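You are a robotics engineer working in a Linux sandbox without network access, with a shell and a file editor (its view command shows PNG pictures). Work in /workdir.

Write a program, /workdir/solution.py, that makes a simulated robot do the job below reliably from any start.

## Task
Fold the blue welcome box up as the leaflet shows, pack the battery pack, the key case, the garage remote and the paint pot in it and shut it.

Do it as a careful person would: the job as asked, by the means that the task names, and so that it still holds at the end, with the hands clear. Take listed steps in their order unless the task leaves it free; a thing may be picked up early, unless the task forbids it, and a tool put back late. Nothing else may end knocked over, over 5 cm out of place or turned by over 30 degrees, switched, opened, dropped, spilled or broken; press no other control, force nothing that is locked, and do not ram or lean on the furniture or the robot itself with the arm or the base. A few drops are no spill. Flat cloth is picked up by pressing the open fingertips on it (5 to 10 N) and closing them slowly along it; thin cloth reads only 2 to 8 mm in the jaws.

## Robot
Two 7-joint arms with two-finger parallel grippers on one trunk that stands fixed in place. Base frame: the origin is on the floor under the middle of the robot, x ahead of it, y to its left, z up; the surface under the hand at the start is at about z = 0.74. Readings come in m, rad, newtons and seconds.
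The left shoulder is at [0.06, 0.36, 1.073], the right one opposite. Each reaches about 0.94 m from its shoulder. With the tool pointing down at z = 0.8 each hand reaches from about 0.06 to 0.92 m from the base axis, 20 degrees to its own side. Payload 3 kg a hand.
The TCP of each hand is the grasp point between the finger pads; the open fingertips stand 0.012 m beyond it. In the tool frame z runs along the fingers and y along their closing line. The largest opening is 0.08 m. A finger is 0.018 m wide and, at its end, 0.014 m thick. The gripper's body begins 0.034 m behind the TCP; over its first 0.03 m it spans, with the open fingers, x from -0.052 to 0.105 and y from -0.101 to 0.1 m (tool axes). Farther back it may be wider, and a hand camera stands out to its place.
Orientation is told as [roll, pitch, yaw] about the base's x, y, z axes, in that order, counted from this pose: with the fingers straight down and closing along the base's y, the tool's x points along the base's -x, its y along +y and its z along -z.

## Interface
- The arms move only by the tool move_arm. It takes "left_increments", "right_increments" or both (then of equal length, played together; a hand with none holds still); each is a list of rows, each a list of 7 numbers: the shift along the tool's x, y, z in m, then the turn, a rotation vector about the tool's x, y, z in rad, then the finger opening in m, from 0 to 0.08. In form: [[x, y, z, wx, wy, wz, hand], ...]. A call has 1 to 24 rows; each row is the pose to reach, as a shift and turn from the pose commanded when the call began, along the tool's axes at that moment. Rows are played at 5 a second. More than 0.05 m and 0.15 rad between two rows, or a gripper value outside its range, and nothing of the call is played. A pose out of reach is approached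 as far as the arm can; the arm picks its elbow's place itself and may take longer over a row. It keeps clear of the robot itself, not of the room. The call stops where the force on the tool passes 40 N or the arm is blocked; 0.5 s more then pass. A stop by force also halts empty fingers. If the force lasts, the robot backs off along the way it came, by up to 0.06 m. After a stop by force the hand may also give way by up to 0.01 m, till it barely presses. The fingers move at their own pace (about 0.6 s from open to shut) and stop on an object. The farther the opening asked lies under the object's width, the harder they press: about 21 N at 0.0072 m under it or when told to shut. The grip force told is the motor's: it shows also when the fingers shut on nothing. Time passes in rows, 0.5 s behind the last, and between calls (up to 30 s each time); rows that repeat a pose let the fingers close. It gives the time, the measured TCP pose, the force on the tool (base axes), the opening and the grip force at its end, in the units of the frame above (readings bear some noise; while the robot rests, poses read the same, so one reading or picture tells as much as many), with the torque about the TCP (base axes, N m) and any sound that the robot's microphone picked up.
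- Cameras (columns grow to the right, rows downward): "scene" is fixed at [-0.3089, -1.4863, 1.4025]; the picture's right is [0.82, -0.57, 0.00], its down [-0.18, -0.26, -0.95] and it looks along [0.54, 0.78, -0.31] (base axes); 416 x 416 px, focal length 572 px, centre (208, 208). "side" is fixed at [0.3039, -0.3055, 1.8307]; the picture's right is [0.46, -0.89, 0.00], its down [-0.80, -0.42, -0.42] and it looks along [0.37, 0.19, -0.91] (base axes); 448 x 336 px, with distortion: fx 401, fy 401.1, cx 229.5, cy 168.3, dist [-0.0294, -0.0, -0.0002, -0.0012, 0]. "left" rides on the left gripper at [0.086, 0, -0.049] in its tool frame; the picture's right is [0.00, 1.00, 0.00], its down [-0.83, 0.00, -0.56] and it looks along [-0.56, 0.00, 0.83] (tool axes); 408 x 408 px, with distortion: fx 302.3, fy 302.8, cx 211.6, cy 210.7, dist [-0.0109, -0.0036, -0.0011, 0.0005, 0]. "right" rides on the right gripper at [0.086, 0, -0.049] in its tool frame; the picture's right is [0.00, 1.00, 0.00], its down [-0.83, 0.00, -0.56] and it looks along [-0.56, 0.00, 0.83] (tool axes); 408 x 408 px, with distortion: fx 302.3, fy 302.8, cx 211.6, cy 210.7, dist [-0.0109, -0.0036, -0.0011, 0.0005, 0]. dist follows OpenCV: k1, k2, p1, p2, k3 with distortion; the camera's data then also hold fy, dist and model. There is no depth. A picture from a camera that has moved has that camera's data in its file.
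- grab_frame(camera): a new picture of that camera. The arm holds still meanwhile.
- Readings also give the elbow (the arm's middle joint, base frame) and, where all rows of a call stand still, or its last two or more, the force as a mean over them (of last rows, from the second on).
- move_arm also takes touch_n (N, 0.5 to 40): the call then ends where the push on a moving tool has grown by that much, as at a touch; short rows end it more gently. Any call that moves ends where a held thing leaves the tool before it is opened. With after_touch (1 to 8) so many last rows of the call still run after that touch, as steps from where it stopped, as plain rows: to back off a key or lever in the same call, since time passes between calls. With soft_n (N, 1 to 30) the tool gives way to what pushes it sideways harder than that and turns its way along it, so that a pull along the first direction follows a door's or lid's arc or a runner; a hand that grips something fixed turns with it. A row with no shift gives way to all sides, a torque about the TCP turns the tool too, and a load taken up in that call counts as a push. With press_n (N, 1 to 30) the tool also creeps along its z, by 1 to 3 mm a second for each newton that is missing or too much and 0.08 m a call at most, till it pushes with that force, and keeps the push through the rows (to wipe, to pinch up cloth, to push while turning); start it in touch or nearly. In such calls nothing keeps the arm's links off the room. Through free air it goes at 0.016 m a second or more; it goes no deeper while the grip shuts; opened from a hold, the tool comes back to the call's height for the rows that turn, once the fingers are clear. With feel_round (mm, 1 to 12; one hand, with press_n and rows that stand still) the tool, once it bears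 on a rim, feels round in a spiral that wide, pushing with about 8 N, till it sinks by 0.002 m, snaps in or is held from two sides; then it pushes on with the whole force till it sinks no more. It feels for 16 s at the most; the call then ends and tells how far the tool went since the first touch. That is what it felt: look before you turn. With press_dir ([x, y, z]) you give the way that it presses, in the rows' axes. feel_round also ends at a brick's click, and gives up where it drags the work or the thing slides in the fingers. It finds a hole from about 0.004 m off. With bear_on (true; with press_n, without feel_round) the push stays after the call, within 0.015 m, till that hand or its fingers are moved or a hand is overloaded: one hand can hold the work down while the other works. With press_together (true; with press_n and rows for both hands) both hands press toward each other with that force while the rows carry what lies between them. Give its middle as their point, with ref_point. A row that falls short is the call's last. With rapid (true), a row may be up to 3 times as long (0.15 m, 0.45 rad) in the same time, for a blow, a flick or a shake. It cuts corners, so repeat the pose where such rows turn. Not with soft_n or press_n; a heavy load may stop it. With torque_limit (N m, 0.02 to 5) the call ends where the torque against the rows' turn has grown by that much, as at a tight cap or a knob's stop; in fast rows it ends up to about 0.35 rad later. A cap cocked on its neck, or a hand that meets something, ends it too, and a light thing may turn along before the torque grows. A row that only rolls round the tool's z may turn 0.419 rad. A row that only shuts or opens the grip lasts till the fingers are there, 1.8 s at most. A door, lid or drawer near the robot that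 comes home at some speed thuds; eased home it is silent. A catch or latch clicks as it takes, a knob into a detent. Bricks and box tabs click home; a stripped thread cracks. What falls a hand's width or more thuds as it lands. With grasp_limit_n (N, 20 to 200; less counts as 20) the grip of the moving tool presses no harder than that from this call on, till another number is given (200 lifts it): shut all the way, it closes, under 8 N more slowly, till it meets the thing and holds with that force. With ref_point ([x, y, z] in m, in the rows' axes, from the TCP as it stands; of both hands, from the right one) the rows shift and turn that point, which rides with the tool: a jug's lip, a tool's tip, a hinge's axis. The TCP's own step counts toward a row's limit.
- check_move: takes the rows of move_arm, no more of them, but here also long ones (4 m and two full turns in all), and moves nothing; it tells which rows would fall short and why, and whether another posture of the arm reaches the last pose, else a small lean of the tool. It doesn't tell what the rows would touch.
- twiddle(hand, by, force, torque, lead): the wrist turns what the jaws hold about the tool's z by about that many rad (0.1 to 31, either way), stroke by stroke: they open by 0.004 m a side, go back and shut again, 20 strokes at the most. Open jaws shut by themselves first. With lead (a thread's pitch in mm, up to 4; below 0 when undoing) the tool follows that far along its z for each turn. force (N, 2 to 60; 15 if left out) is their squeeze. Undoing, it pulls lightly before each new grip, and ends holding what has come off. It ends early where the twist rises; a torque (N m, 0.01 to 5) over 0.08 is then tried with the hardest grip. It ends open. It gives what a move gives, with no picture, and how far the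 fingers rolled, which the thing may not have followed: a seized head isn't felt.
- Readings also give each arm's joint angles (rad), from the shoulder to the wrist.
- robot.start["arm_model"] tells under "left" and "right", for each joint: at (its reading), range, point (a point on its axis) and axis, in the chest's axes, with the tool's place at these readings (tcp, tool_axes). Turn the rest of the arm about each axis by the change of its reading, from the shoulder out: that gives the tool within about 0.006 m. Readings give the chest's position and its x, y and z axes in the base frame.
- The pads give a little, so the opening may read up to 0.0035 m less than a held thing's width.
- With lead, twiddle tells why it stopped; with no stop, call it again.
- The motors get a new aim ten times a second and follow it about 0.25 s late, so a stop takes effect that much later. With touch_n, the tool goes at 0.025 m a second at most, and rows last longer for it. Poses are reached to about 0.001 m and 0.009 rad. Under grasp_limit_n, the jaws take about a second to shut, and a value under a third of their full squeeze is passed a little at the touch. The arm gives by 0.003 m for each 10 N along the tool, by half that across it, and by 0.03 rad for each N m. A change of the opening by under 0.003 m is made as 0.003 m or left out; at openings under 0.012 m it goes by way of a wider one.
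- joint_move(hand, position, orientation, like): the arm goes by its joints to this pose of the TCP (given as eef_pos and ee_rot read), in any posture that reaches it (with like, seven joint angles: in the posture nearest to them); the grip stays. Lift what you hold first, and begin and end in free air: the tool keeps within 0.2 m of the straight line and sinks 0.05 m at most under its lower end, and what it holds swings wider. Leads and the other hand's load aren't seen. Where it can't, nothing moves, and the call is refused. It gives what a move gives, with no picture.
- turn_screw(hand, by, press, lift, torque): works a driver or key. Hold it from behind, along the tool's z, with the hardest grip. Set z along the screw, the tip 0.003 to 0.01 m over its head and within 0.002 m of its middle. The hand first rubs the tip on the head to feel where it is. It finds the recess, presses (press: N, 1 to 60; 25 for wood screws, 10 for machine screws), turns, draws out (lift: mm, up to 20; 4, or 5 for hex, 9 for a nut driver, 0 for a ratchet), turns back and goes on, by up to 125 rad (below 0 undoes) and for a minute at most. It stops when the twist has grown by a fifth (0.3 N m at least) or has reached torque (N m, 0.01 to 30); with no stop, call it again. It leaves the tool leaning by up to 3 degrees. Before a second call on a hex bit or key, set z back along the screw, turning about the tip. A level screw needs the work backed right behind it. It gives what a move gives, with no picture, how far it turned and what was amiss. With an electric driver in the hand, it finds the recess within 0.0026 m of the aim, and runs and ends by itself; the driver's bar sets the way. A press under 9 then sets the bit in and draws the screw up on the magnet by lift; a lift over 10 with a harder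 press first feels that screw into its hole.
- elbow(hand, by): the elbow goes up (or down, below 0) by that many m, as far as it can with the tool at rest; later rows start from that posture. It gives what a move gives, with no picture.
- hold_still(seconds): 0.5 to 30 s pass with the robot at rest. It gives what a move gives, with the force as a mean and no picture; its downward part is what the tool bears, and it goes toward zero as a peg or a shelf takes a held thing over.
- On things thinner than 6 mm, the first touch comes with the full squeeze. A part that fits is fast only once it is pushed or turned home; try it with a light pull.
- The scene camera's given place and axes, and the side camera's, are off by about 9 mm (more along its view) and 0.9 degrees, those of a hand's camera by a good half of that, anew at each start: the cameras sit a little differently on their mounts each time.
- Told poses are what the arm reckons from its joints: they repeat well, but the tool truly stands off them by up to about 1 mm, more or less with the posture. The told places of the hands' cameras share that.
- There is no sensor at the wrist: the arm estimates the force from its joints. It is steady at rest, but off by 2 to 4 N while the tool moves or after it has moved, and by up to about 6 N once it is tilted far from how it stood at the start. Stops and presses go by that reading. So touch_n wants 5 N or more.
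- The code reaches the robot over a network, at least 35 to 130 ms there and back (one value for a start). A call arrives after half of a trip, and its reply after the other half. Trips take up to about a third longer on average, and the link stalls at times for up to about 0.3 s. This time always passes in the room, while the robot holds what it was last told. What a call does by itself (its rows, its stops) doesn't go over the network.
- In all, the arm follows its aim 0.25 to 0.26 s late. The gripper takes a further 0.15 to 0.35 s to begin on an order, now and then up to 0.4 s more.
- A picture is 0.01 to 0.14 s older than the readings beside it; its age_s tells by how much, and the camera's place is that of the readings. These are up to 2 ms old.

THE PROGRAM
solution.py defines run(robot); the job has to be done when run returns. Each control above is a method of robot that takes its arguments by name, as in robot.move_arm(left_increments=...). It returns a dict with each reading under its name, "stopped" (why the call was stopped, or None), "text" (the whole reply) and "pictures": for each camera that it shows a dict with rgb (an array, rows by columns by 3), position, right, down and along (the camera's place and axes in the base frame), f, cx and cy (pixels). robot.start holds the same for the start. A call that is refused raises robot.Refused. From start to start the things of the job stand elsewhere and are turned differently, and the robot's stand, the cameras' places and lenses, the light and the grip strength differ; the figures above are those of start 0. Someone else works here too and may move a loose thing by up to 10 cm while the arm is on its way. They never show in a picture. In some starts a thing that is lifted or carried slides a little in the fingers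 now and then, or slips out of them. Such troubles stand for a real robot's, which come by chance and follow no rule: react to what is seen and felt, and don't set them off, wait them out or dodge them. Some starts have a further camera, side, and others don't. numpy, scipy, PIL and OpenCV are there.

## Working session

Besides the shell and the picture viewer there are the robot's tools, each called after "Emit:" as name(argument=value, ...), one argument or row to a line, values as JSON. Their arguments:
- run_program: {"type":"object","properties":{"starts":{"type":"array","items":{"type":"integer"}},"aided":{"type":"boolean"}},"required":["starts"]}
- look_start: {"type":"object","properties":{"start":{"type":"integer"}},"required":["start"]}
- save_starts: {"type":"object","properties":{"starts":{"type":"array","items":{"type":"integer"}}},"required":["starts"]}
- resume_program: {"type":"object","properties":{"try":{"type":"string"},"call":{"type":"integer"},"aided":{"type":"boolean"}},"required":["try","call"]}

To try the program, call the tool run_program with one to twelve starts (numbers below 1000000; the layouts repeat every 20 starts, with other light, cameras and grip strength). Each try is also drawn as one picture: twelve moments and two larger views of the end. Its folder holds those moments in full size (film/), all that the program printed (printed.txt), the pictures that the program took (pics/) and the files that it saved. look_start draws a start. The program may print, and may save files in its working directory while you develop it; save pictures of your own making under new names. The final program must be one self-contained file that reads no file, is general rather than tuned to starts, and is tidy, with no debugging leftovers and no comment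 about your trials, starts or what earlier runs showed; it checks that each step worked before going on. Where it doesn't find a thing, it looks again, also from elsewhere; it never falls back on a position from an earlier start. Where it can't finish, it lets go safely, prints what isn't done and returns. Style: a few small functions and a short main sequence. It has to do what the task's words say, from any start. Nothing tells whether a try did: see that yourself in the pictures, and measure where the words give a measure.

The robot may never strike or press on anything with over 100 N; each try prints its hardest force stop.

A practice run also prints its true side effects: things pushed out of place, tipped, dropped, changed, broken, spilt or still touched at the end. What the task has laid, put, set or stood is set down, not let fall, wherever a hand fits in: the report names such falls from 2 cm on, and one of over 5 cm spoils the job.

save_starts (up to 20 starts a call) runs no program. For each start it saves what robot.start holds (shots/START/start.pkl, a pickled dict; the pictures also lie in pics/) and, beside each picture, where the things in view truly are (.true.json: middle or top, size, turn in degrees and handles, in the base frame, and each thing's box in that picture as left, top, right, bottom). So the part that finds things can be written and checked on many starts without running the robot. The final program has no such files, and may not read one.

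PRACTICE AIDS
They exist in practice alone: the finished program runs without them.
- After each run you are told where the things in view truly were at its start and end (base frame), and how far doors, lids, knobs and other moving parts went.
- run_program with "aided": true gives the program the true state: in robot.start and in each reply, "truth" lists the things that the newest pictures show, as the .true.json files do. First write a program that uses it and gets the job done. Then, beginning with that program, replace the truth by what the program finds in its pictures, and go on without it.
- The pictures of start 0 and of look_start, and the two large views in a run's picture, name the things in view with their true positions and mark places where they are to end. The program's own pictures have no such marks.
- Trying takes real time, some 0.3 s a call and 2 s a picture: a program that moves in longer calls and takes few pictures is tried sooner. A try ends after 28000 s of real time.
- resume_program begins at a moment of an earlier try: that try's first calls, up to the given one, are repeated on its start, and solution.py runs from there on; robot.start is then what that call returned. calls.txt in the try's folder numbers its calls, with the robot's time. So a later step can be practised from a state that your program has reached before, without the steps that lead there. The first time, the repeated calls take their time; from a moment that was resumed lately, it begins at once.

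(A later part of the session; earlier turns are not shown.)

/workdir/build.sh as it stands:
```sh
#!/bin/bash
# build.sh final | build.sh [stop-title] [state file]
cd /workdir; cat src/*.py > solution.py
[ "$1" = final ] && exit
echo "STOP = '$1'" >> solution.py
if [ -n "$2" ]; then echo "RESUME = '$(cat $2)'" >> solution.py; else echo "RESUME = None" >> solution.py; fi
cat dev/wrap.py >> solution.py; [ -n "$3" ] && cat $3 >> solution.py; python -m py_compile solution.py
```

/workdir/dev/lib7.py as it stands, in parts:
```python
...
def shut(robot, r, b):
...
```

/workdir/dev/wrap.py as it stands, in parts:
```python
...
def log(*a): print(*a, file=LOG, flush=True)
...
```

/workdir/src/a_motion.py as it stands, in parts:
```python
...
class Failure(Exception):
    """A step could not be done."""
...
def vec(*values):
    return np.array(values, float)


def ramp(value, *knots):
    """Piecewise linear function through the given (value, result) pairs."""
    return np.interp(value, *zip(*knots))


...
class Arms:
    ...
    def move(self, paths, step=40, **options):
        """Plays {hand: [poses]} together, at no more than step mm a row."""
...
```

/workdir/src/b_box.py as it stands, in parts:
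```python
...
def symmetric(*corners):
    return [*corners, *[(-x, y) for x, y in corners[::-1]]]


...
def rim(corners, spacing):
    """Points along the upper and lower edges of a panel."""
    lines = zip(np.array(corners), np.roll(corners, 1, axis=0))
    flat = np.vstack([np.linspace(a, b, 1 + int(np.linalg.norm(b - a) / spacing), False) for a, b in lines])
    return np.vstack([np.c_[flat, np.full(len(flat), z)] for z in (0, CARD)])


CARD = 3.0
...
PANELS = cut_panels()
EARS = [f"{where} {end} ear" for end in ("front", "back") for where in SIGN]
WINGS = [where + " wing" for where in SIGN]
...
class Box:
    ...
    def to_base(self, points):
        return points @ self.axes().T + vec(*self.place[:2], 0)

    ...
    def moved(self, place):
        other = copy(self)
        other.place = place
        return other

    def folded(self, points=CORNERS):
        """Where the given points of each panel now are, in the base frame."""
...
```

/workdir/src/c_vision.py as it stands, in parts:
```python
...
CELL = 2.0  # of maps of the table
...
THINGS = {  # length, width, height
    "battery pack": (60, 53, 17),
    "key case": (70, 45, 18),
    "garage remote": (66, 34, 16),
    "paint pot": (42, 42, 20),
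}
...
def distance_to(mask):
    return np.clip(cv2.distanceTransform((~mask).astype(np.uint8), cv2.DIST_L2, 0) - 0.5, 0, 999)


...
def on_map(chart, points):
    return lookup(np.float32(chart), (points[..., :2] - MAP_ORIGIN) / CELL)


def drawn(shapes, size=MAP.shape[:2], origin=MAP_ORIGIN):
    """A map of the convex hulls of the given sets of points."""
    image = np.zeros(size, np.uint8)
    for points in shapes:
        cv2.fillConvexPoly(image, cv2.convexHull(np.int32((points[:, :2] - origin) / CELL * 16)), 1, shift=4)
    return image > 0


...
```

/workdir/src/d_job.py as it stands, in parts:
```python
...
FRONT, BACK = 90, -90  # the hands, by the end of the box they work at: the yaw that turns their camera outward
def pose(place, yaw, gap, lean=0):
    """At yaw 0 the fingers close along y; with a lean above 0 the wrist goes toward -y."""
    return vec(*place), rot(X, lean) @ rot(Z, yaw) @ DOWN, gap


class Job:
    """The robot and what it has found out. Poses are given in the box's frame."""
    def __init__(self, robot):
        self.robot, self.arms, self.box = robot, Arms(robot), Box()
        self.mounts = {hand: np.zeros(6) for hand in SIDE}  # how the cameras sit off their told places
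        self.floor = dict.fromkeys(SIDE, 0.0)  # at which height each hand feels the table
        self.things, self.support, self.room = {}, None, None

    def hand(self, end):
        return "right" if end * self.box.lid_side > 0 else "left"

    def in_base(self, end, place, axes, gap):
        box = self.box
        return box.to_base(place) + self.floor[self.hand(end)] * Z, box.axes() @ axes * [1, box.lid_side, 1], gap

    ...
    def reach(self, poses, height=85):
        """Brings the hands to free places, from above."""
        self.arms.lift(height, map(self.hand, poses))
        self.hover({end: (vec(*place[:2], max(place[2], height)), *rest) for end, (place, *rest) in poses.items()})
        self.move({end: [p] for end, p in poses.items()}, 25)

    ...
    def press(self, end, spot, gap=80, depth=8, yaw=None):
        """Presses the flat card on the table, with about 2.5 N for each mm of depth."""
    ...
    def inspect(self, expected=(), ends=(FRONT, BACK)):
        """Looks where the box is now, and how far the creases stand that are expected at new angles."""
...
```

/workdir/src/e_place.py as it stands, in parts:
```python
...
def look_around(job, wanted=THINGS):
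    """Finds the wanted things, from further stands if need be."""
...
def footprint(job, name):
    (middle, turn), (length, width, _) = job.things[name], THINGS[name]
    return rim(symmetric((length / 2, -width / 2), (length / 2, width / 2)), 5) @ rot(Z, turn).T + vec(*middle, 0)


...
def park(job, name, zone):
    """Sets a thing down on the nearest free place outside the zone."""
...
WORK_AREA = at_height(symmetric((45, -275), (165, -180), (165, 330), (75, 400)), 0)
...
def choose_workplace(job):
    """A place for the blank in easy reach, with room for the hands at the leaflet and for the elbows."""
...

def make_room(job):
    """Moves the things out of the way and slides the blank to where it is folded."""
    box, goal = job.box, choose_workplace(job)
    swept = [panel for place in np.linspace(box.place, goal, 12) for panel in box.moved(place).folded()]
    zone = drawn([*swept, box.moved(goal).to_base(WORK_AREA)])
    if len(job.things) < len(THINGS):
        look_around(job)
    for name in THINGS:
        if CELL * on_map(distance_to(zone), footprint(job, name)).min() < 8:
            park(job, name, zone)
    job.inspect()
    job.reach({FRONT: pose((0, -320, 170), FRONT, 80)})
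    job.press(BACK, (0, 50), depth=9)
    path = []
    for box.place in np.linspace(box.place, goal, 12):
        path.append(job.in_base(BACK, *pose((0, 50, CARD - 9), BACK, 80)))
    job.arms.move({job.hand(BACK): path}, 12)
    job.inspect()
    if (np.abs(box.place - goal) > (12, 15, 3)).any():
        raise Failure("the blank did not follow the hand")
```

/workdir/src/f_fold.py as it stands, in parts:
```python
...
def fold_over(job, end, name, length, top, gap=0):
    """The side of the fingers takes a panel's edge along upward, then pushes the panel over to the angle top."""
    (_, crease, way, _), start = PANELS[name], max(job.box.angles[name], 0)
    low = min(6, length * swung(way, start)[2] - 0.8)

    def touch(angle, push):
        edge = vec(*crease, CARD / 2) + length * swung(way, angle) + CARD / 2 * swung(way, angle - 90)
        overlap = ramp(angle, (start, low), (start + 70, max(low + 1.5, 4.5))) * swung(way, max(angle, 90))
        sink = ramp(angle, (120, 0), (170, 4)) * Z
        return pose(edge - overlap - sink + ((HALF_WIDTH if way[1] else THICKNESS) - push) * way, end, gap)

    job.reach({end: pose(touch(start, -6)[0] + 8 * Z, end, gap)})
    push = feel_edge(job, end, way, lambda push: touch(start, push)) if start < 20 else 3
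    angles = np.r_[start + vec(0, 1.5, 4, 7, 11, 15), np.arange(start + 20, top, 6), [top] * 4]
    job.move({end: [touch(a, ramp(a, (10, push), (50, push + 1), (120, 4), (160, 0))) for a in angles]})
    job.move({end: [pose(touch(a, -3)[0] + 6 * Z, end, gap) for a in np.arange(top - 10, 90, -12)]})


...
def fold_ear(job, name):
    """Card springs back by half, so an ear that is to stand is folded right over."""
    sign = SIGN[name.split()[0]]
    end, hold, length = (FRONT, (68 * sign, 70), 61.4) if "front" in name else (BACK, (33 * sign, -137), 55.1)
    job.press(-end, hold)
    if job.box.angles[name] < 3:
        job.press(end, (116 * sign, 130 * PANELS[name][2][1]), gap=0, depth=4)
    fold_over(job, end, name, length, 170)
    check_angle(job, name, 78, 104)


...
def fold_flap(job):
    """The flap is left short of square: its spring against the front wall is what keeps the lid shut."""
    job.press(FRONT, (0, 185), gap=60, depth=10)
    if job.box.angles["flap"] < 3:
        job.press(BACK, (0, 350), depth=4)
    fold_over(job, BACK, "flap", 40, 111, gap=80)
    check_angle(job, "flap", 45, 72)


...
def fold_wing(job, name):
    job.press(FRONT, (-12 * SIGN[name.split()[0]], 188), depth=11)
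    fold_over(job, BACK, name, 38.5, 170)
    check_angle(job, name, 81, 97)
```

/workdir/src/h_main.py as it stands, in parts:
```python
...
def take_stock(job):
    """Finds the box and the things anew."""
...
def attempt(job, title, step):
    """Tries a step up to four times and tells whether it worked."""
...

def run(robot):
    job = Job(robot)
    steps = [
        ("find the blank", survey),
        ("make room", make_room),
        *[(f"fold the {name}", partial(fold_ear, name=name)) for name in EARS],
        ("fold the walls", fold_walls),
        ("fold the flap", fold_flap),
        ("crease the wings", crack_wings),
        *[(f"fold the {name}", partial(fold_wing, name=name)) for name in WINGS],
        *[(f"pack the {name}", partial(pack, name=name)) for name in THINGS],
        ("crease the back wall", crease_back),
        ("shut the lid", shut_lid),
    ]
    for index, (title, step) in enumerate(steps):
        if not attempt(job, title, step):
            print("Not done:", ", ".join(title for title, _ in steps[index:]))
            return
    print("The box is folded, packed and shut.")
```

```bash
cd /workdir && cat > tmp/x.py <<'E'
def _run(robot):
    job = Job(robot); box = job.box; k = 1
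    for ends, depth, step in (((BACK,), 3, 4), ((BACK,), 5, 4), ((BACK, FRONT), 3, 4), ((BACK, FRONT), 5, 4), ((BACK, FRONT), 3, 10), ((BACK, FRONT), 2, 4)):
        k = -k; goal = box.place + k * vec(30, -30, 10); log('TRY', ends, depth, step, box.place, goal)
        try:
            if len(ends) == 1: job.reach({FRONT: pose((0, -320, 170), FRONT, 80)})
            for e in ends: job.press(e, (0, -e * 0.75), depth=depth)
            path = {job.hand(e): [] for e in ends}
            for box.place in np.linspace(box.place, goal, 4)[1:]:
                for e in ends: path[job.hand(e)].append(job.in_base(e, *pose((0, -e * .75, CARD - depth), e, 80)))
            job.arms.move(path, step)
        except Failure: pass
        try: job.inspect()
        except Failure: take_stock(job)
E
./build.sh '' runs/035_start8/state093.txt tmp/x.py
```

```text
(no output)
```

Emit:
resume_program(
  try="035_start8",
  call=93,
  aided=true,
)

```text
start 8: the program ran to its end; ended at 208 s after 70 calls; force stops 6, the hardest at 40 N; side effects: none; picture: runs/036_start8/film.png
truly, at the start (base frame, m): blue welcome box middle [0.51, -0.053, 0.741], turned 5.0 degrees; battery pack middle [0.555, 0.378, 0.748], turned 77.0 degrees; blue welcome box inside top [0.51, -0.052, 0.743], turned 5.0 degrees; key case middle [0.606, -0.316, 0.749], turned -86.0 degrees; garage remote middle [0.548, -0.416, 0.748], turned 29.0 degrees; paint pot middle [0.714, 0.418, 0.75], turned -119.0 degrees; blue welcome box lid middle [0.489, 0.182, 0.741], turned to 0.0 degrees (shut 90.0, open 0.0); blue welcome box right lid wing middle [0.595, 0.195, 0.741], turned to 0.0 degrees (shut 90.0, open 0.0); blue welcome box lid flap middle [0.48, 0.293, 0.741], turned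 to 0.0 degrees (shut 90.0, open 0.0); blue welcome box left lid wing middle [0.384, 0.176, 0.741], turned to 0.0 degrees (shut 90.0, open 0.0); blue welcome box back wall middle [0.5, 0.067, 0.741], turned to -0.0 degrees (shut 90.0, open 0.0); blue welcome box inner wall middle [0.526, -0.228, 0.741], turned to 0.0 degrees (shut 90.0, open 0.0); blue welcome box right back ear middle [0.615, 0.077, 0.741], turned to 0.0 degrees (shut 90.0, open 0.0); blue welcome box wall top middle [0.524, -0.201, 0.741], turned to -0.0 degrees (shut 90.0, open 0.0); blue welcome box front wall middle [0.521, -0.174, 0.741], turned to -0.0 degrees (shut 90.0, open 0.0); blue welcome box left front ear middle [0.406, -0.186, 0.741], turned to -0.0 degrees (shut 90.0, open 0.0)
truly, at the end (base frame, m): blue welcome box middle [0.55, -0.079, 0.741], turned 6.0 degrees; battery pack middle [0.555, 0.378, 0.748], turned 77.0 degrees; blue welcome box inside top [0.55, -0.077, 0.743], turned 6.0 degrees; key case middle [0.658, -0.384, 0.749], turned -90.0 degrees; garage remote middle [0.548, -0.416, 0.748], turned 29.0 degrees; paint pot middle [0.714, 0.418, 0.75], turned -119.0 degrees; blue welcome box inner wall middle [0.567, -0.253, 0.742], turned to -0.0 degrees (shut 90.0, open 0.0); blue welcome box wall top middle [0.565, -0.226, 0.742], turned to -0.0 degrees (shut 90.0, open 0.0); blue welcome box lid middle [0.526, 0.156, 0.742], turned to -0.0 degrees (shut 90.0, open 0.0); blue welcome box lid flap middle [0.514, 0.266, 0.741], turned to 0.0 degrees (shut 90.0, open 0.0); blue welcome box front wall middle [0.562, -0.199, 0.742], turned to 0.0 degrees (shut 90.0, open 0.0); blue welcome box left lid wing middle [0.42, 0.149, 0.742], turned to 0.0 degrees (shut 90.0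, open 0.0); blue welcome box right front ear middle [0.677, -0.189, 0.742], turned to 0.0 degrees (shut 90.0, open 0.0); blue welcome box right lid wing middle [0.631, 0.17, 0.742], turned to 0.0 degrees (shut 90.0, open 0.0); blue welcome box left front ear middle [0.447, -0.213, 0.742], turned to 0.0 degrees (shut 90.0, open 0.0); blue welcome box back wall middle [0.537, 0.041, 0.742], turned to 0.0 degrees (shut 90.0, open 0.0)
truly, parts that move: blue welcome box lid turns from 90 (shut) to 0 (open) degrees: 0 at the start, -0.1 to 0 on the way, -0 at the end; blue welcome box right lid wing turns from 90 (shut) to 0 (open) degrees: 0 at the start, 0 to 0 on the way, 0 at the end; blue welcome box lid flap turns from 90 (shut) to 0 (open) degrees: 0 at the start, 0 to 0 on the way, 0 at the end; blue welcome box left lid wing turns from 90 (shut) to 0 (open) degrees: 0 at the start, 0 to 0 on the way, 0 at the end; blue welcome box back wall turns from 90 (shut) to 0 (open) degrees: -0 at the start, -0 to 0.1 on the way, 0 at the end; blue welcome box inner wall turns from 90 (shut) to 0 (open) degrees: 0 at the start, 0 to 0 on the way, -0 at the end; blue welcome box right back ear turns from 90 (shut) to 0 (open) degrees: 0 at the start, 0 to 0.2 on the way, 0.2 at the end; blue welcome box wall top turns from 90 (shut) to 0 (open) degrees: -0 at the start, -0 to -0 on the way, -0 at the end
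```

```bash
cd /workdir; cut -c1-180 runs/036*/log.txt | head -130
```

```text
TRY (-90,) 3 4 [539.8 -80.1   3.5] [509.8 -50.1  -6.5]
  #94 hover R[-0,-320,170 d-0.2,0.2,-0.3 F-2,-0,1 g80] @540.9,-81.5,3.6
  #98 press L[0,68,0 d-0.2,-0.7,2.8 F-2,2,8 g80]
  #99 _run L[0,68,0 d1.1,-2.4,3.5 F1,-2,6 g80] @528.7,-60.5,1.1
 FIT #104 True 527.7,-59.3,0.9 err -0.7,1.2,-0.2 276/277 270/273
TRY (-90,) 5 4 [527.7 -59.3   0.9] [557.7 -89.3  10.9]
  #109 press L[0,68,-2 d-0.3,-0.2,5.0 F-3,3,12 g80]
!! #110 stopped in row 11 (left hand): the force on the tool passed its limit at 40 N (the readings are from after the stop); the commanded pose is now the measured one
  #110 _run L[1,70,3 d0.0,0.0,0.0 F-0,2,1 g80] @547.0,-84.9,5.5 stopped in row 11 (left hand): the force on the tool passed its limit at 40 N (the readings are from after the stop)
 FIT #115 True 546.1,-83.2,5.4 err -0.9,1.6,-0.1 269/272 307/313
TRY (-90, 90) 3 4 [546.1 -83.2   5.4] [516.1 -53.2  -4.6]
  #118 press L[0,68,0 d1.2,-0.4,3.3 F-0,3,6 g80]
  #121 press R[-0,-67,0 d-0.1,-0.2,2.5 F-6,-2,8 g80]
  #122 _run L[-0,68,0 d1.7,-1.0,3.1 F1,-4,6 g80] R[0,-68,-0 d1.0,-0.9,2.9 F0,-4,9 g80] @532.5,-61.4,2.2
 FIT #127 True 531.3,-60.0,2.0 err -1.1,1.4,-0.2 277/277 268/271
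TRY (-90, 90) 5 4 [531.3 -60.    2. ] [561.3 -90.   12. ]
  #130 press L[0,68,-2 d0.7,0.6,4.7 F-2,4,11 g80]
  #133 press R[-0,-68,-2 d-0.2,-0.5,4.6 F-5,-2,14 g80]
!! #134 stopped in row 3 (right hand): the force on the tool passed its limit at 40 N (the readings are from after the stop); the commanded pose is now the measured one
  #134 _run L[-9,100,3 d0.0,0.0,0.0 F2,1,-1 g80] R[-31,-33,2 d0.0,0.0,0.0 F-2,0,3 g80] @535.2,-63.4,2.7 stopped in row 3 (right hand): the force on the tool passed its limit at 40 
 FIT #139 True 534.0,-61.8,2.6 err -1.1,1.5,-0.1 255/268 249/258
TRY (-90, 90) 3 10 [534.  -61.8   2.6] [504.  -31.8  -7.4]
  #142 press L[0,68,0 d1.1,-0.8,3.2 F-1,1,7 g80]
  #145 press R[-0,-68,-1 d-0.3,-0.1,3.2 F-3,-3,12 g80]
!! #146 stopped in row 4 (right hand): the force on the tool passed its limit at 40 N (the readings are from after the stop); the commanded pose is now the measured one
  #146 _run L[18,47,4 d0.0,0.0,0.0 F-0,2,0 g80] R[36,-86,3 d0.0,0.0,0.0 F1,-1,1 g80] @532.0,-56.5,1.8 stopped in row 4 (right hand): the force on the tool passed its limit at 40 N 
 FIT #151 True 531.4,-55.3,1.7 err -0.4,1.3,-0.2 220/279 246/250
TRY (-90, 90) 2 4 [531.4 -55.3   1.7] [561.4 -85.3  11.7]
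  #154 press L[0,68,1 d0.3,-0.3,2.1 F-1,2,8 g80]
  #157 press R[-0,-68,0 d-0.6,-0.9,2.0 F-2,-2,7 g80]
  #158 _run L[-0,68,1 d-0.4,0.2,2.1 F-1,4,7 g80] R[0,-68,0 d0.1,-0.9,2.0 F-2,2,6 g80] @549.8,-79.1,5.8
 FIT #163 True 548.6,-77.3,5.7 err -1.0,1.6,-0.1 263/268 312/318
== END #163 t208 elbows 0.34,0.36
```

```bash
cd /workdir && python - <<'E'
s=open('src/e_place.py').read()
a=s.index("def make_room")
s=s[:a]+'''def make_room(job):
    """Chooses where to fold, and moves the things that lie there or on the way."""
    if len(job.things) < len(THINGS):
        look_around(job)
    box, job.workplace = job.box, choose_workplace(job)
    swept = [panel for place in np.linspace(box.place, job.workplace, 12) for panel in box.moved(place).folded()]
    finger = vec(-124, 165 * PANELS[handle(job)][2][1], 0) + rim(symmetric((30, -20), (30, 20)), np.inf)
    zone = drawn([*swept, box.to_base(finger), box.moved(job.workplace).to_base(WORK_AREA)])
    for name in THINGS:
        if CELL * on_map(distance_to(zone), footprint(job, name)).min() < 8:
            park(job, name, zone)
    job.inspect()


def handle(job):
    """The ear by which the blank is slid: away from the leaflet and well on the table."""
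    return "near front ear" if job.box.place[2] * job.box.lid_side > -4 else "near back ear"


def slide_blank(job, name):
    """Pinches a raised ear and slides the blank to the workplace by it."""
    box, end = job.box, FRONT if "front" in name else BACK
    grip = (-116, PANELS[name][1][1], 25)
    job.reach({-end: pose((0, 300 * np.sign(end), 200), -end, 80), end: pose(grip, 0, 50)})
    job.move({end: [pose(grip, 0, 0)]})
    path = []
    for box.place in np.linspace(box.place, job.workplace, 12):
        path.append(job.in_base(end, *pose(grip, 0, 0)))
    job.arms.move({job.hand(end): path}, 12)
    job.move({end: [pose(grip, 0, 40)]})
    job.inspect()
    if (np.abs(box.place - job.workplace) > (8, 12, 2.5)).any():
        raise Failure("the blank did not follow the hand")
'''
open('src/e_place.py','w').write(s)
s=open('src/d_job.py').read()
s=s.replace("self.things, self.support, self.room = {}, None, None","self.things, self.support, self.room, self.workplace = {}, None, None, None")
open('src/d_job.py','w').write(s)
s=open('src/f_fold.py').read()
s=s.replace("        sink = ramp(angle, (120, 0), (170, 4)) * Z\n","").replace("edge - overlap - sink +","edge - overlap +")
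s=s.replace("np.arange(start + 20, top, 6), [top] * 4]","np.arange(start + 20, top - 10, 6), top - vec(9, 6, 4, 2, 1, 0, 0, 0)]").replace("(50, push + 1), (120, 4), (160, 0)","(50, push + 1), (90, 3), (150, 0)")
s=s.replace("length, 170)","length, 169)").replace("40, 111,","40, 113,").replace("38.5, 170)","38.5, 176)")
open('src/f_fold.py','w').write(s)
s=open('src/h_main.py').read()
a=s.index("def run(")
s=s[:a]+'''def steps(job):
    yield "find the blank", survey
    yield "make room", make_room
    first = handle(job)
    yield f"fold the {first}", partial(fold_ear, name=first)
    yield "slide the blank", partial(slide_blank, name=first)
    for name in EARS:
        if name != first:
            yield f"fold the {name}", partial(fold_ear, name=name)
    yield "fold the walls", fold_walls
    yield "fold the flap", fold_flap
    yield "crease the wings", crack_wings
    for name in WINGS:
        yield f"fold the {name}", partial(fold_wing, name=name)
    for name in THINGS:
        yield f"pack the {name}", partial(pack, name=name)
    yield "crease the back wall", crease_back
    yield "shut the lid", shut_lid


def run(robot):
    job = Job(robot)
    ahead = steps(job)
    for title, step in ahead:
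        if not attempt(job, title, step):
            print("Not done:", ", ".join([title, *dict(ahead)]))
            return
    print("The box is folded, packed and shut.")
'''
open('src/h_main.py','w').write(s)
E
./build.sh
```

```text
(no output)
```

Emit:
run_program(
  starts=[8],
  aided=true,
)

```text
start 8: the program ran to its end; ended at 272 s after 179 calls; force stops 1, the hardest at 40 N; side effects: none; picture: runs/037_start8/film.png
truly, at the start (base frame, m): blue welcome box middle [0.51, -0.053, 0.741], turned 5.0 degrees; battery pack middle [0.555, 0.378, 0.748], turned 77.0 degrees; blue welcome box inside top [0.51, -0.052, 0.743], turned 5.0 degrees; key case middle [0.606, -0.316, 0.749], turned -86.0 degrees; garage remote middle [0.548, -0.416, 0.748], turned 29.0 degrees; paint pot middle [0.714, 0.418, 0.75], turned -119.0 degrees; blue welcome box lid middle [0.489, 0.182, 0.741], turned to 0.0 degrees (shut 90.0, open 0.0); blue welcome box right lid wing middle [0.595, 0.195, 0.741], turned to 0.0 degrees (shut 90.0, open 0.0); blue welcome box lid flap middle [0.48, 0.293, 0.741], turned to 0.0 degrees (shut 90.0, open 0.0); blue welcome box left lid wing middle [0.384, 0.176, 0.741], turned to 0.0 degrees (shut 90.0, open 0.0); blue welcome box back wall middle [0.5, 0.067, 0.741], turned to -0.0 degrees (shut 90.0, open 0.0); blue welcome box inner wall middle [0.526, -0.228, 0.741], turned to 0.0 degrees (shut 90.0, open 0.0); blue welcome box right back ear middle [0.615, 0.077, 0.741], turned to 0.0 degrees (shut 90.0, open 0.0); blue welcome box wall top middle [0.524, -0.201, 0.741], turned to -0.0 degrees (shut 90.0, open 0.0); blue welcome box front wall middle [0.521, -0.174, 0.741], turned to -0.0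 degrees (shut 90.0, open 0.0); blue welcome box left front ear middle [0.406, -0.186, 0.741], turned to -0.0 degrees (shut 90.0, open 0.0)
truly, at the end (base frame, m): blue welcome box middle [0.549, -0.082, 0.741], turned 4.0 degrees; battery pack middle [0.555, 0.378, 0.748], turned 77.0 degrees; blue welcome box inside top [0.549, -0.08, 0.743], turned 4.0 degrees; key case middle [0.659, -0.383, 0.749], turned -90.0 degrees; garage remote middle [0.548, -0.416, 0.748], turned 29.0 degrees; paint pot middle [0.714, 0.418, 0.75], turned -119.0 degrees; blue welcome box inner wall middle [0.557, -0.191, 0.797], turned to 60.3 degrees (shut 90.0, open 0.0); blue welcome box wall top middle [0.558, -0.21, 0.781], turned to 37.3 degrees (shut 90.0, open 0.0); blue welcome box front wall middle [0.557, -0.194, 0.76], turned to 48.5 degrees (shut 90.0, open 0.0); blue welcome box left front ear middle [0.472, -0.179, 0.778], turned to 92.3 degrees (shut 90.0, open 0.0); blue welcome box right front ear middle [0.639, -0.168, 0.779], turned to 92.4 degrees (shut 90.0, open 0.0); blue welcome box left back ear middle [0.458, 0.006, 0.777], turned to 89.3 degrees (shut 90.0, open 0.0); blue welcome box right back ear middle [0.628, 0.017, 0.777], turned to 89.3 degrees (shut 90.0, open 0.0); blue welcome box back wall middle [0.541, 0.038, 0.741], turned to 0.0 degrees (shut 90.0, open 0.0); blue welcome box left side middle [0.443, -0.089, 0.76], turned to 51.4 degrees (shut 90.0, open 0.0); blue welcome box right side middle [0.656, -0.075, 0.76], turned to 51.3 degrees (shut 90.0, open 0.0)
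truly, parts that move: blue welcome box lid turns from 90 (shut) to 0 (open) degrees: 0 at the start, -0.2 to 0 on the way, -0.2 at the end; blue welcome box right lid wing turns from 90 (shut) to 0 (open) degrees: 0 at the start, 0 to 0 on the way, 0 at the end; blue welcome box lid flap turns from 90 (shut) to 0 (open) degrees: 0 at the start, 0 to 0 on the way, 0 at the end; blue welcome box left lid wing turns from 90 (shut) to 0 (open) degrees: 0 at the start, 0 to 0 on the way, 0 at the end; blue welcome box back wall turns from 90 (shut) to 0 (open) degrees: -0 at the start, -0 to 0.2 on the way, 0 at the end; blue welcome box inner wall turns from 90 (shut) to 0 (open) degrees: 0 at the start, 0 to 104.8 on the way, 60.3 at the end; blue welcome box right back ear turns from 90 (shut) to 0 (open) degrees: 0 at the start, 0 to 168.9 on the way, 89.3 at the end; blue welcome box wall top turns from 90 (shut) to 0 (open) degrees: -0 at the start, -0 to 69.2 on the way, 37.3 at the end
Not done: fold the walls, fold the flap, crease the wings, fold the near wing, fold the far wing, pack the battery pack, pack the key case, pack the garage remote, pack the paint pot, crease the back wall, shut the lid
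```

```bash
cd /workdir; grep -v -E "lower|pick_up|set_down" runs/037*/log.txt | cut -c1-190 | head -150
```

```text
== #0 t0 find the blank floor 0.0,0.0 elbows 0.00,0.00 j6 0.00,0.00
  #7 hover R[-30,-90,170 d-0.1,0.9,0.4 F-1,-1,2 g80] L[-30,250,170 d0.4,-0.2,0.0 F0,0,0 g80] @510.5,-53.2,5.1
== #14 t13 make room floor 0.0,0.0 elbows 0.37,0.37 j6 0.61,0.64
 FIT #31 True 509.7,-51.7,5.0 err -0.8,1.5,-0.1 277/279 240/250
== #31 t32 fold the near front ear floor 0.0,0.0 elbows 0.37,0.38 j6 0.62,0.37
  #34 press L[-68,70,-5 d1.1,0.3,8.2 F-5,6,21 g80]
  #37 press R[-116,-130,-1 d-0.2,-0.0,3.4 F-2,-4,10 g0]
  #41 feel_edge R[-112,-169,0 d0.1,-0.4,-0.1 F-2,0,1 g0]
  #42 feel_edge R[-112,-167,0 d-0.2,-0.0,0.3 F-3,-0,0 g0]
  #43 feel_edge R[-112,-160,0 d0.1,-3.5,0.5 F-3,-9,0 g0]
  #45 fold_over R[-112,-46,13 d0.3,-0.2,0.3 F-2,-1,2 g0] lfe=123 lfe=169
  #46 fold_over R[-112,-98,63 d0.0,0.1,0.2 F-1,0,0 g0] lfe=90
 FIT #51 True 509.8,-52.0,4.9 err -0.8,1.4,-0.1 274/283 239/245 lfe=86(90)
== #51 t62 slide the blank floor 0.2,-0.6 elbows 0.34,0.34 j6 0.31,0.06
  #54 slide_blank R[-116,-93,24 d0.3,-0.2,0.3 F-1,-2,-1 g3] @510.8,-51.9,5.0
  #55 slide_blank R[-116,-93,24 d-0.5,-0.1,0.5 F-0,-1,-0 g3] @540.2,-79.6,3.2
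  #56 slide_blank R[-116,-93,24 d-0.4,-0.4,0.5 F-1,-1,-0 g40]
 FIT #61 True 539.3,-78.4,3.1 err -0.9,1.5,-0.1 284/286 262/267 lfe=86(90)
== #61 t77 fold the far front ear floor 0.2,-0.6 elbows 0.34,0.34 j6 0.65,0.15
  #64 press L[68,70,-5 d1.4,-0.5,8.1 F-3,2,16 g80] @540.8,-80.5,3.2
  #67 press R[116,-130,-2 d0.1,0.5,3.6 F-5,-2,9 g0]
  #71 feel_edge R[112,-169,-0 d0.1,-0.3,-0.1 F-1,-0,1 g0]
  #72 feel_edge R[112,-167,-0 d0.5,-0.1,0.4 F-2,-1,1 g0]
  #73 feel_edge R[112,-160,-0 d0.4,-2.9,-0.2 F-1,-6,1 g0]
  #75 fold_over R[112,-46,13 d0.1,-0.3,0.5 F-1,-1,3 g0] rfe=124 rfe=169
  #76 fold_over R[112,-98,63 d-0.1,0.5,-0.3 F-2,-1,-0 g0] rfe=90
 FIT #81 True 540.5,-78.8,3.2 err -0.8,1.5,-0.1 281/293 247/256 lfe=86(90) rfe=87(90)
== #81 t109 fold the near back ear floor 0.3,-1.0 elbows 0.33,0.35 j6 0.60,0.51
  #84 press R[-33,-137,-6 d0.4,-0.2,8.2 F-9,-2,22 g80]
  #87 press L[-116,130,-1 d0.5,0.1,3.8 F-4,4,10 g0]
  #91 feel_edge L[-132,163,1 d0.4,0.2,0.2 F1,1,1 g0]
  #92 feel_edge L[-132,161,1 d0.7,-0.1,0.5 F1,1,-0 g0]
  #93 feel_edge L[-132,154,1 d0.5,1.3,0.1 F0,4,0 g0]
  #94 feel_edge L[-132,153,1 d0.4,2.1,0.1 F1,6,1 g0]
  #96 fold_over L[-132,53,13 d1.3,0.5,0.2 F1,0,1 g0] lbe=121 lbe=169
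  #97 fold_over L[-132,98,58 d0.4,0.2,-0.5 F0,-1,1 g0] lbe=90 @541.7,-80.2,3.4
 FIT #102 True 540.6,-78.4,3.3 err -0.8,1.6,-0.1 284/301 234/250 lfe=86(90) lbe=88 rfe=87(90)
== #102 t142 fold the far back ear floor 0.1,-0.8 elbows 0.33,0.35 j6 0.18,0.28
  #105 press R[33,-137,-6 d-0.0,0.2,7.8 F-7,-3,19 g80]
  #108 press L[116,130,-1 d-0.1,0.2,4.3 F-2,2,8 g0]
  #112 feel_edge L[132,163,1 d0.3,-0.3,-0.5 F1,1,-0 g0]
  #113 feel_edge L[132,161,1 d0.1,0.6,0.0 F1,-0,-0 g0]
  #114 feel_edge L[132,154,1 d0.6,2.0,0.3 F0,5,3 g0]
  #115 feel_edge L[132,153,1 d0.9,2.9,0.3 F1,6,3 g0] @542.6,-79.8,3.3
  #117 fold_over L[132,53,13 d-0.1,0.1,0.1 F0,-0,0 g0] rbe=119 rbe=169
  #118 fold_over L[132,98,58 d-0.1,0.2,-0.8 F1,-1,1 g0] rbe=90
 FIT #123 True 541.6,-78.1,3.1 err -1.1,1.7,-0.2 291/301 223/252 lfe=86(90) lbe=89 rfe=87(90) rbe=89
== #123 t175 fold the walls floor 0.4,-1.0 elbows 0.33,0.36 j6 0.60,0.40
  #126 press L[22,25,-8 d0.9,-0.1,11.0 F-5,8,22 g80]
  #127 hover R[-105,-93,84 d-0.5,0.3,-0.2 F-1,-0,1 g80] @543.4,-80.5,3.3
  #129 raise_side R[-23,-93,47 d2.2,0.6,5.8 F1,-2,13 g79] lfe=89 ls=80 @544.9,-81.5,3.9
  #130 raise_side R[-23,-93,44 d3.7,1.0,7.5 F4,-2,16 g79] ls=82
  #131 raise_sides R[-70,-93,52 d-0.3,-0.2,0.4 F-1,-0,1 g80] ls=41
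  #132 lift R[-70,-93,85 d-0.3,0.4,-0.5 F-2,-1,0 g80] L[22,25,85 d-0.0,0.4,-0.1 F-0,1,-0 g80] @544.0,-80.9,3.8
 FIT #136 True 542.8,-79.2,3.5 err -1.5,1.6,-0.2 253/263 230/238 ls=42 lfe=86(89) lbe=88 rfe=86(90) rbe=89
  #139 press L[-22,25,-8 d0.9,-0.5,10.8 F-6,6,24 g80]
  #141 reach R[106,-93,36 d-0.5,0.2,0.3 F-1,-1,0 g80] @544.9,-81.7,3.7
  #142 raise_side R[23,-93,47 d0.7,1.1,5.5 F-5,1,13 g79] rs=80
  #143 raise_side R[23,-93,44 d0.6,1.9,7.4 F-8,0,17 g79] rfe=92 rs=81
  #144 lift L[-22,25,85 d-0.4,0.8,0.2 F0,0,1 g80] rs=82
  #145 hover L[0,300,170 d0.2,-0.3,-0.2 F1,-2,0 g80] rs=83
 FIT #147 True 545.0,-80.6,3.7 err -0.5,1.4,-0.0 215/219 ls=43(41) lfe=86(89) lbe=88 rs=87(83) rfe=86(92) rbe=89(89)
  #148 hover L[-41,93,85 d-0.9,0.2,-0.5 F0,2,0 g80] rs=84
  #150 raise_sides L[0,93,38 d1.2,-1.4,8.6 F-4,3,17 g78] lbe=92 ls=86 rbe=92
  #151 lift R[20,-92,70 d-0.3,-0.3,-0.3 F-1,-1,-1 g80] rfe=90
  #154 raise_sides R[-0,-93,41 d1.0,0.4,7.4 F-6,-0,19 g79] ls=87
  #155 lift L[0,93,85 d0.2,0.3,-0.4 F2,0,1 g80] lbe=89 ls=88 rbe=89 @546.0,-81.9,3.7
  #158 press L[0,86,-7 d0.9,-1.2,10.9 F-7,4,25 g14] rbe=91
  #160 hover R[-0,-170,169 d-0.9,0.6,-0.2 F0,1,0 g80] ls=87
  #161 reach R[-0,-170,169 d-0.2,-0.0,0.2 F0,1,0 g80] rs=85 @546.9,-82.1,3.9
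 FIT #162 True 545.5,-80.4,3.7 err -1.5,1.9,-0.2 170/175 ls=90(87) lfe=86(88) lbe=88(89) rs=88(85) rfe=86(89) rbe=89(92)
  #163 hover R[0,-215,84 d-0.3,-0.0,0.3 F-2,-0,1 g0] rbe=92
  #164 reach R[0,-215,8 d0.8,-0.7,-0.0 F-2,1,1 g0] @547.7,-82.5,3.9
  #165 feel_edge R[0,-215,-0 d0.1,0.1,-0.3 F-1,-1,1 g0]
  #166 feel_edge R[-0,-213,-0 d-0.5,0.2,0.1 F-1,-1,1 g0]
  #167 feel_edge R[0,-206,-0 d0.2,-4.8,-0.1 F-0,-11,1 g0]
  #168 roll_front R[-0,-152,82 d0.1,-2.0,1.5 F-4,-6,4 g0] fw=42 iw=14 wt=29 @548.5,-81.5,4.0
  #169 roll_front R[0,-236,13 d-0.3,-0.2,0.3 F-0,-0,1 g32] fw=16 iw=1 wt=10
  #170 roll_front R[0,-87,55 d0.2,-1.6,1.5 F-0,-4,5 g31] fw=91 iw=14 lfe=96 rfe=96 rs=86 wt=68
  #171 roll_front R[-0,-93,23 d0.3,2.6,2.3 F-0,4,7 g32] fw=88 iw=79 lfe=89 rbe=89 rfe=89 rs=87
  #172 fold_walls R[-0,-93,2 d0.5,0.7,4.7 F-2,1,12 g22] fw=89 iw=105 wt=63
  #173 fold_walls R[-0,-93,11 d-0.1,0.8,-0.6 F-0,1,-1 g26] iw=103
  #174 lift R[-0,-93,85 d0.0,-0.6,-0.3 F-0,-1,1 g25] fw=51 iw=61 wt=38
  #175 hover R[0,-91,84 d-0.0,0.7,0.4 F-1,0,1 g80] @549.4,-82.1,3.9
  #176 reach R[0,-91,55 d0.3,-0.1,0.7 F1,1,5 g80] fw=44 iw=76 wt=45
!! #177 stopped in row 8 (right hand): the force on the tool passed its limit at 40 N (the readings are from after the stop); the commanded pose is now the measured one
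  #177 seat_front R[1,-87,53 d0.0,0.0,0.0 F-2,2,8 g80] fw=48 iw=81 lfe=95 ls=88 rfe=96 wt=42 stopped in row 8 (right hand): the force on the tool passed its limit at 40 N (the readings are f
  #178 lift L[-1,86,130 d3.6,-1.7,9.7 F0,-0,-0 g14] rs=88
  #179 lift R[1,-87,130 d-0.0,-0.7,-3.2 F-1,-1,1 g80] iw=60 lfe=92 ls=51 rfe=92 rs=51 wt=37
== END #179 t272 elbows 0.33,0.38
```

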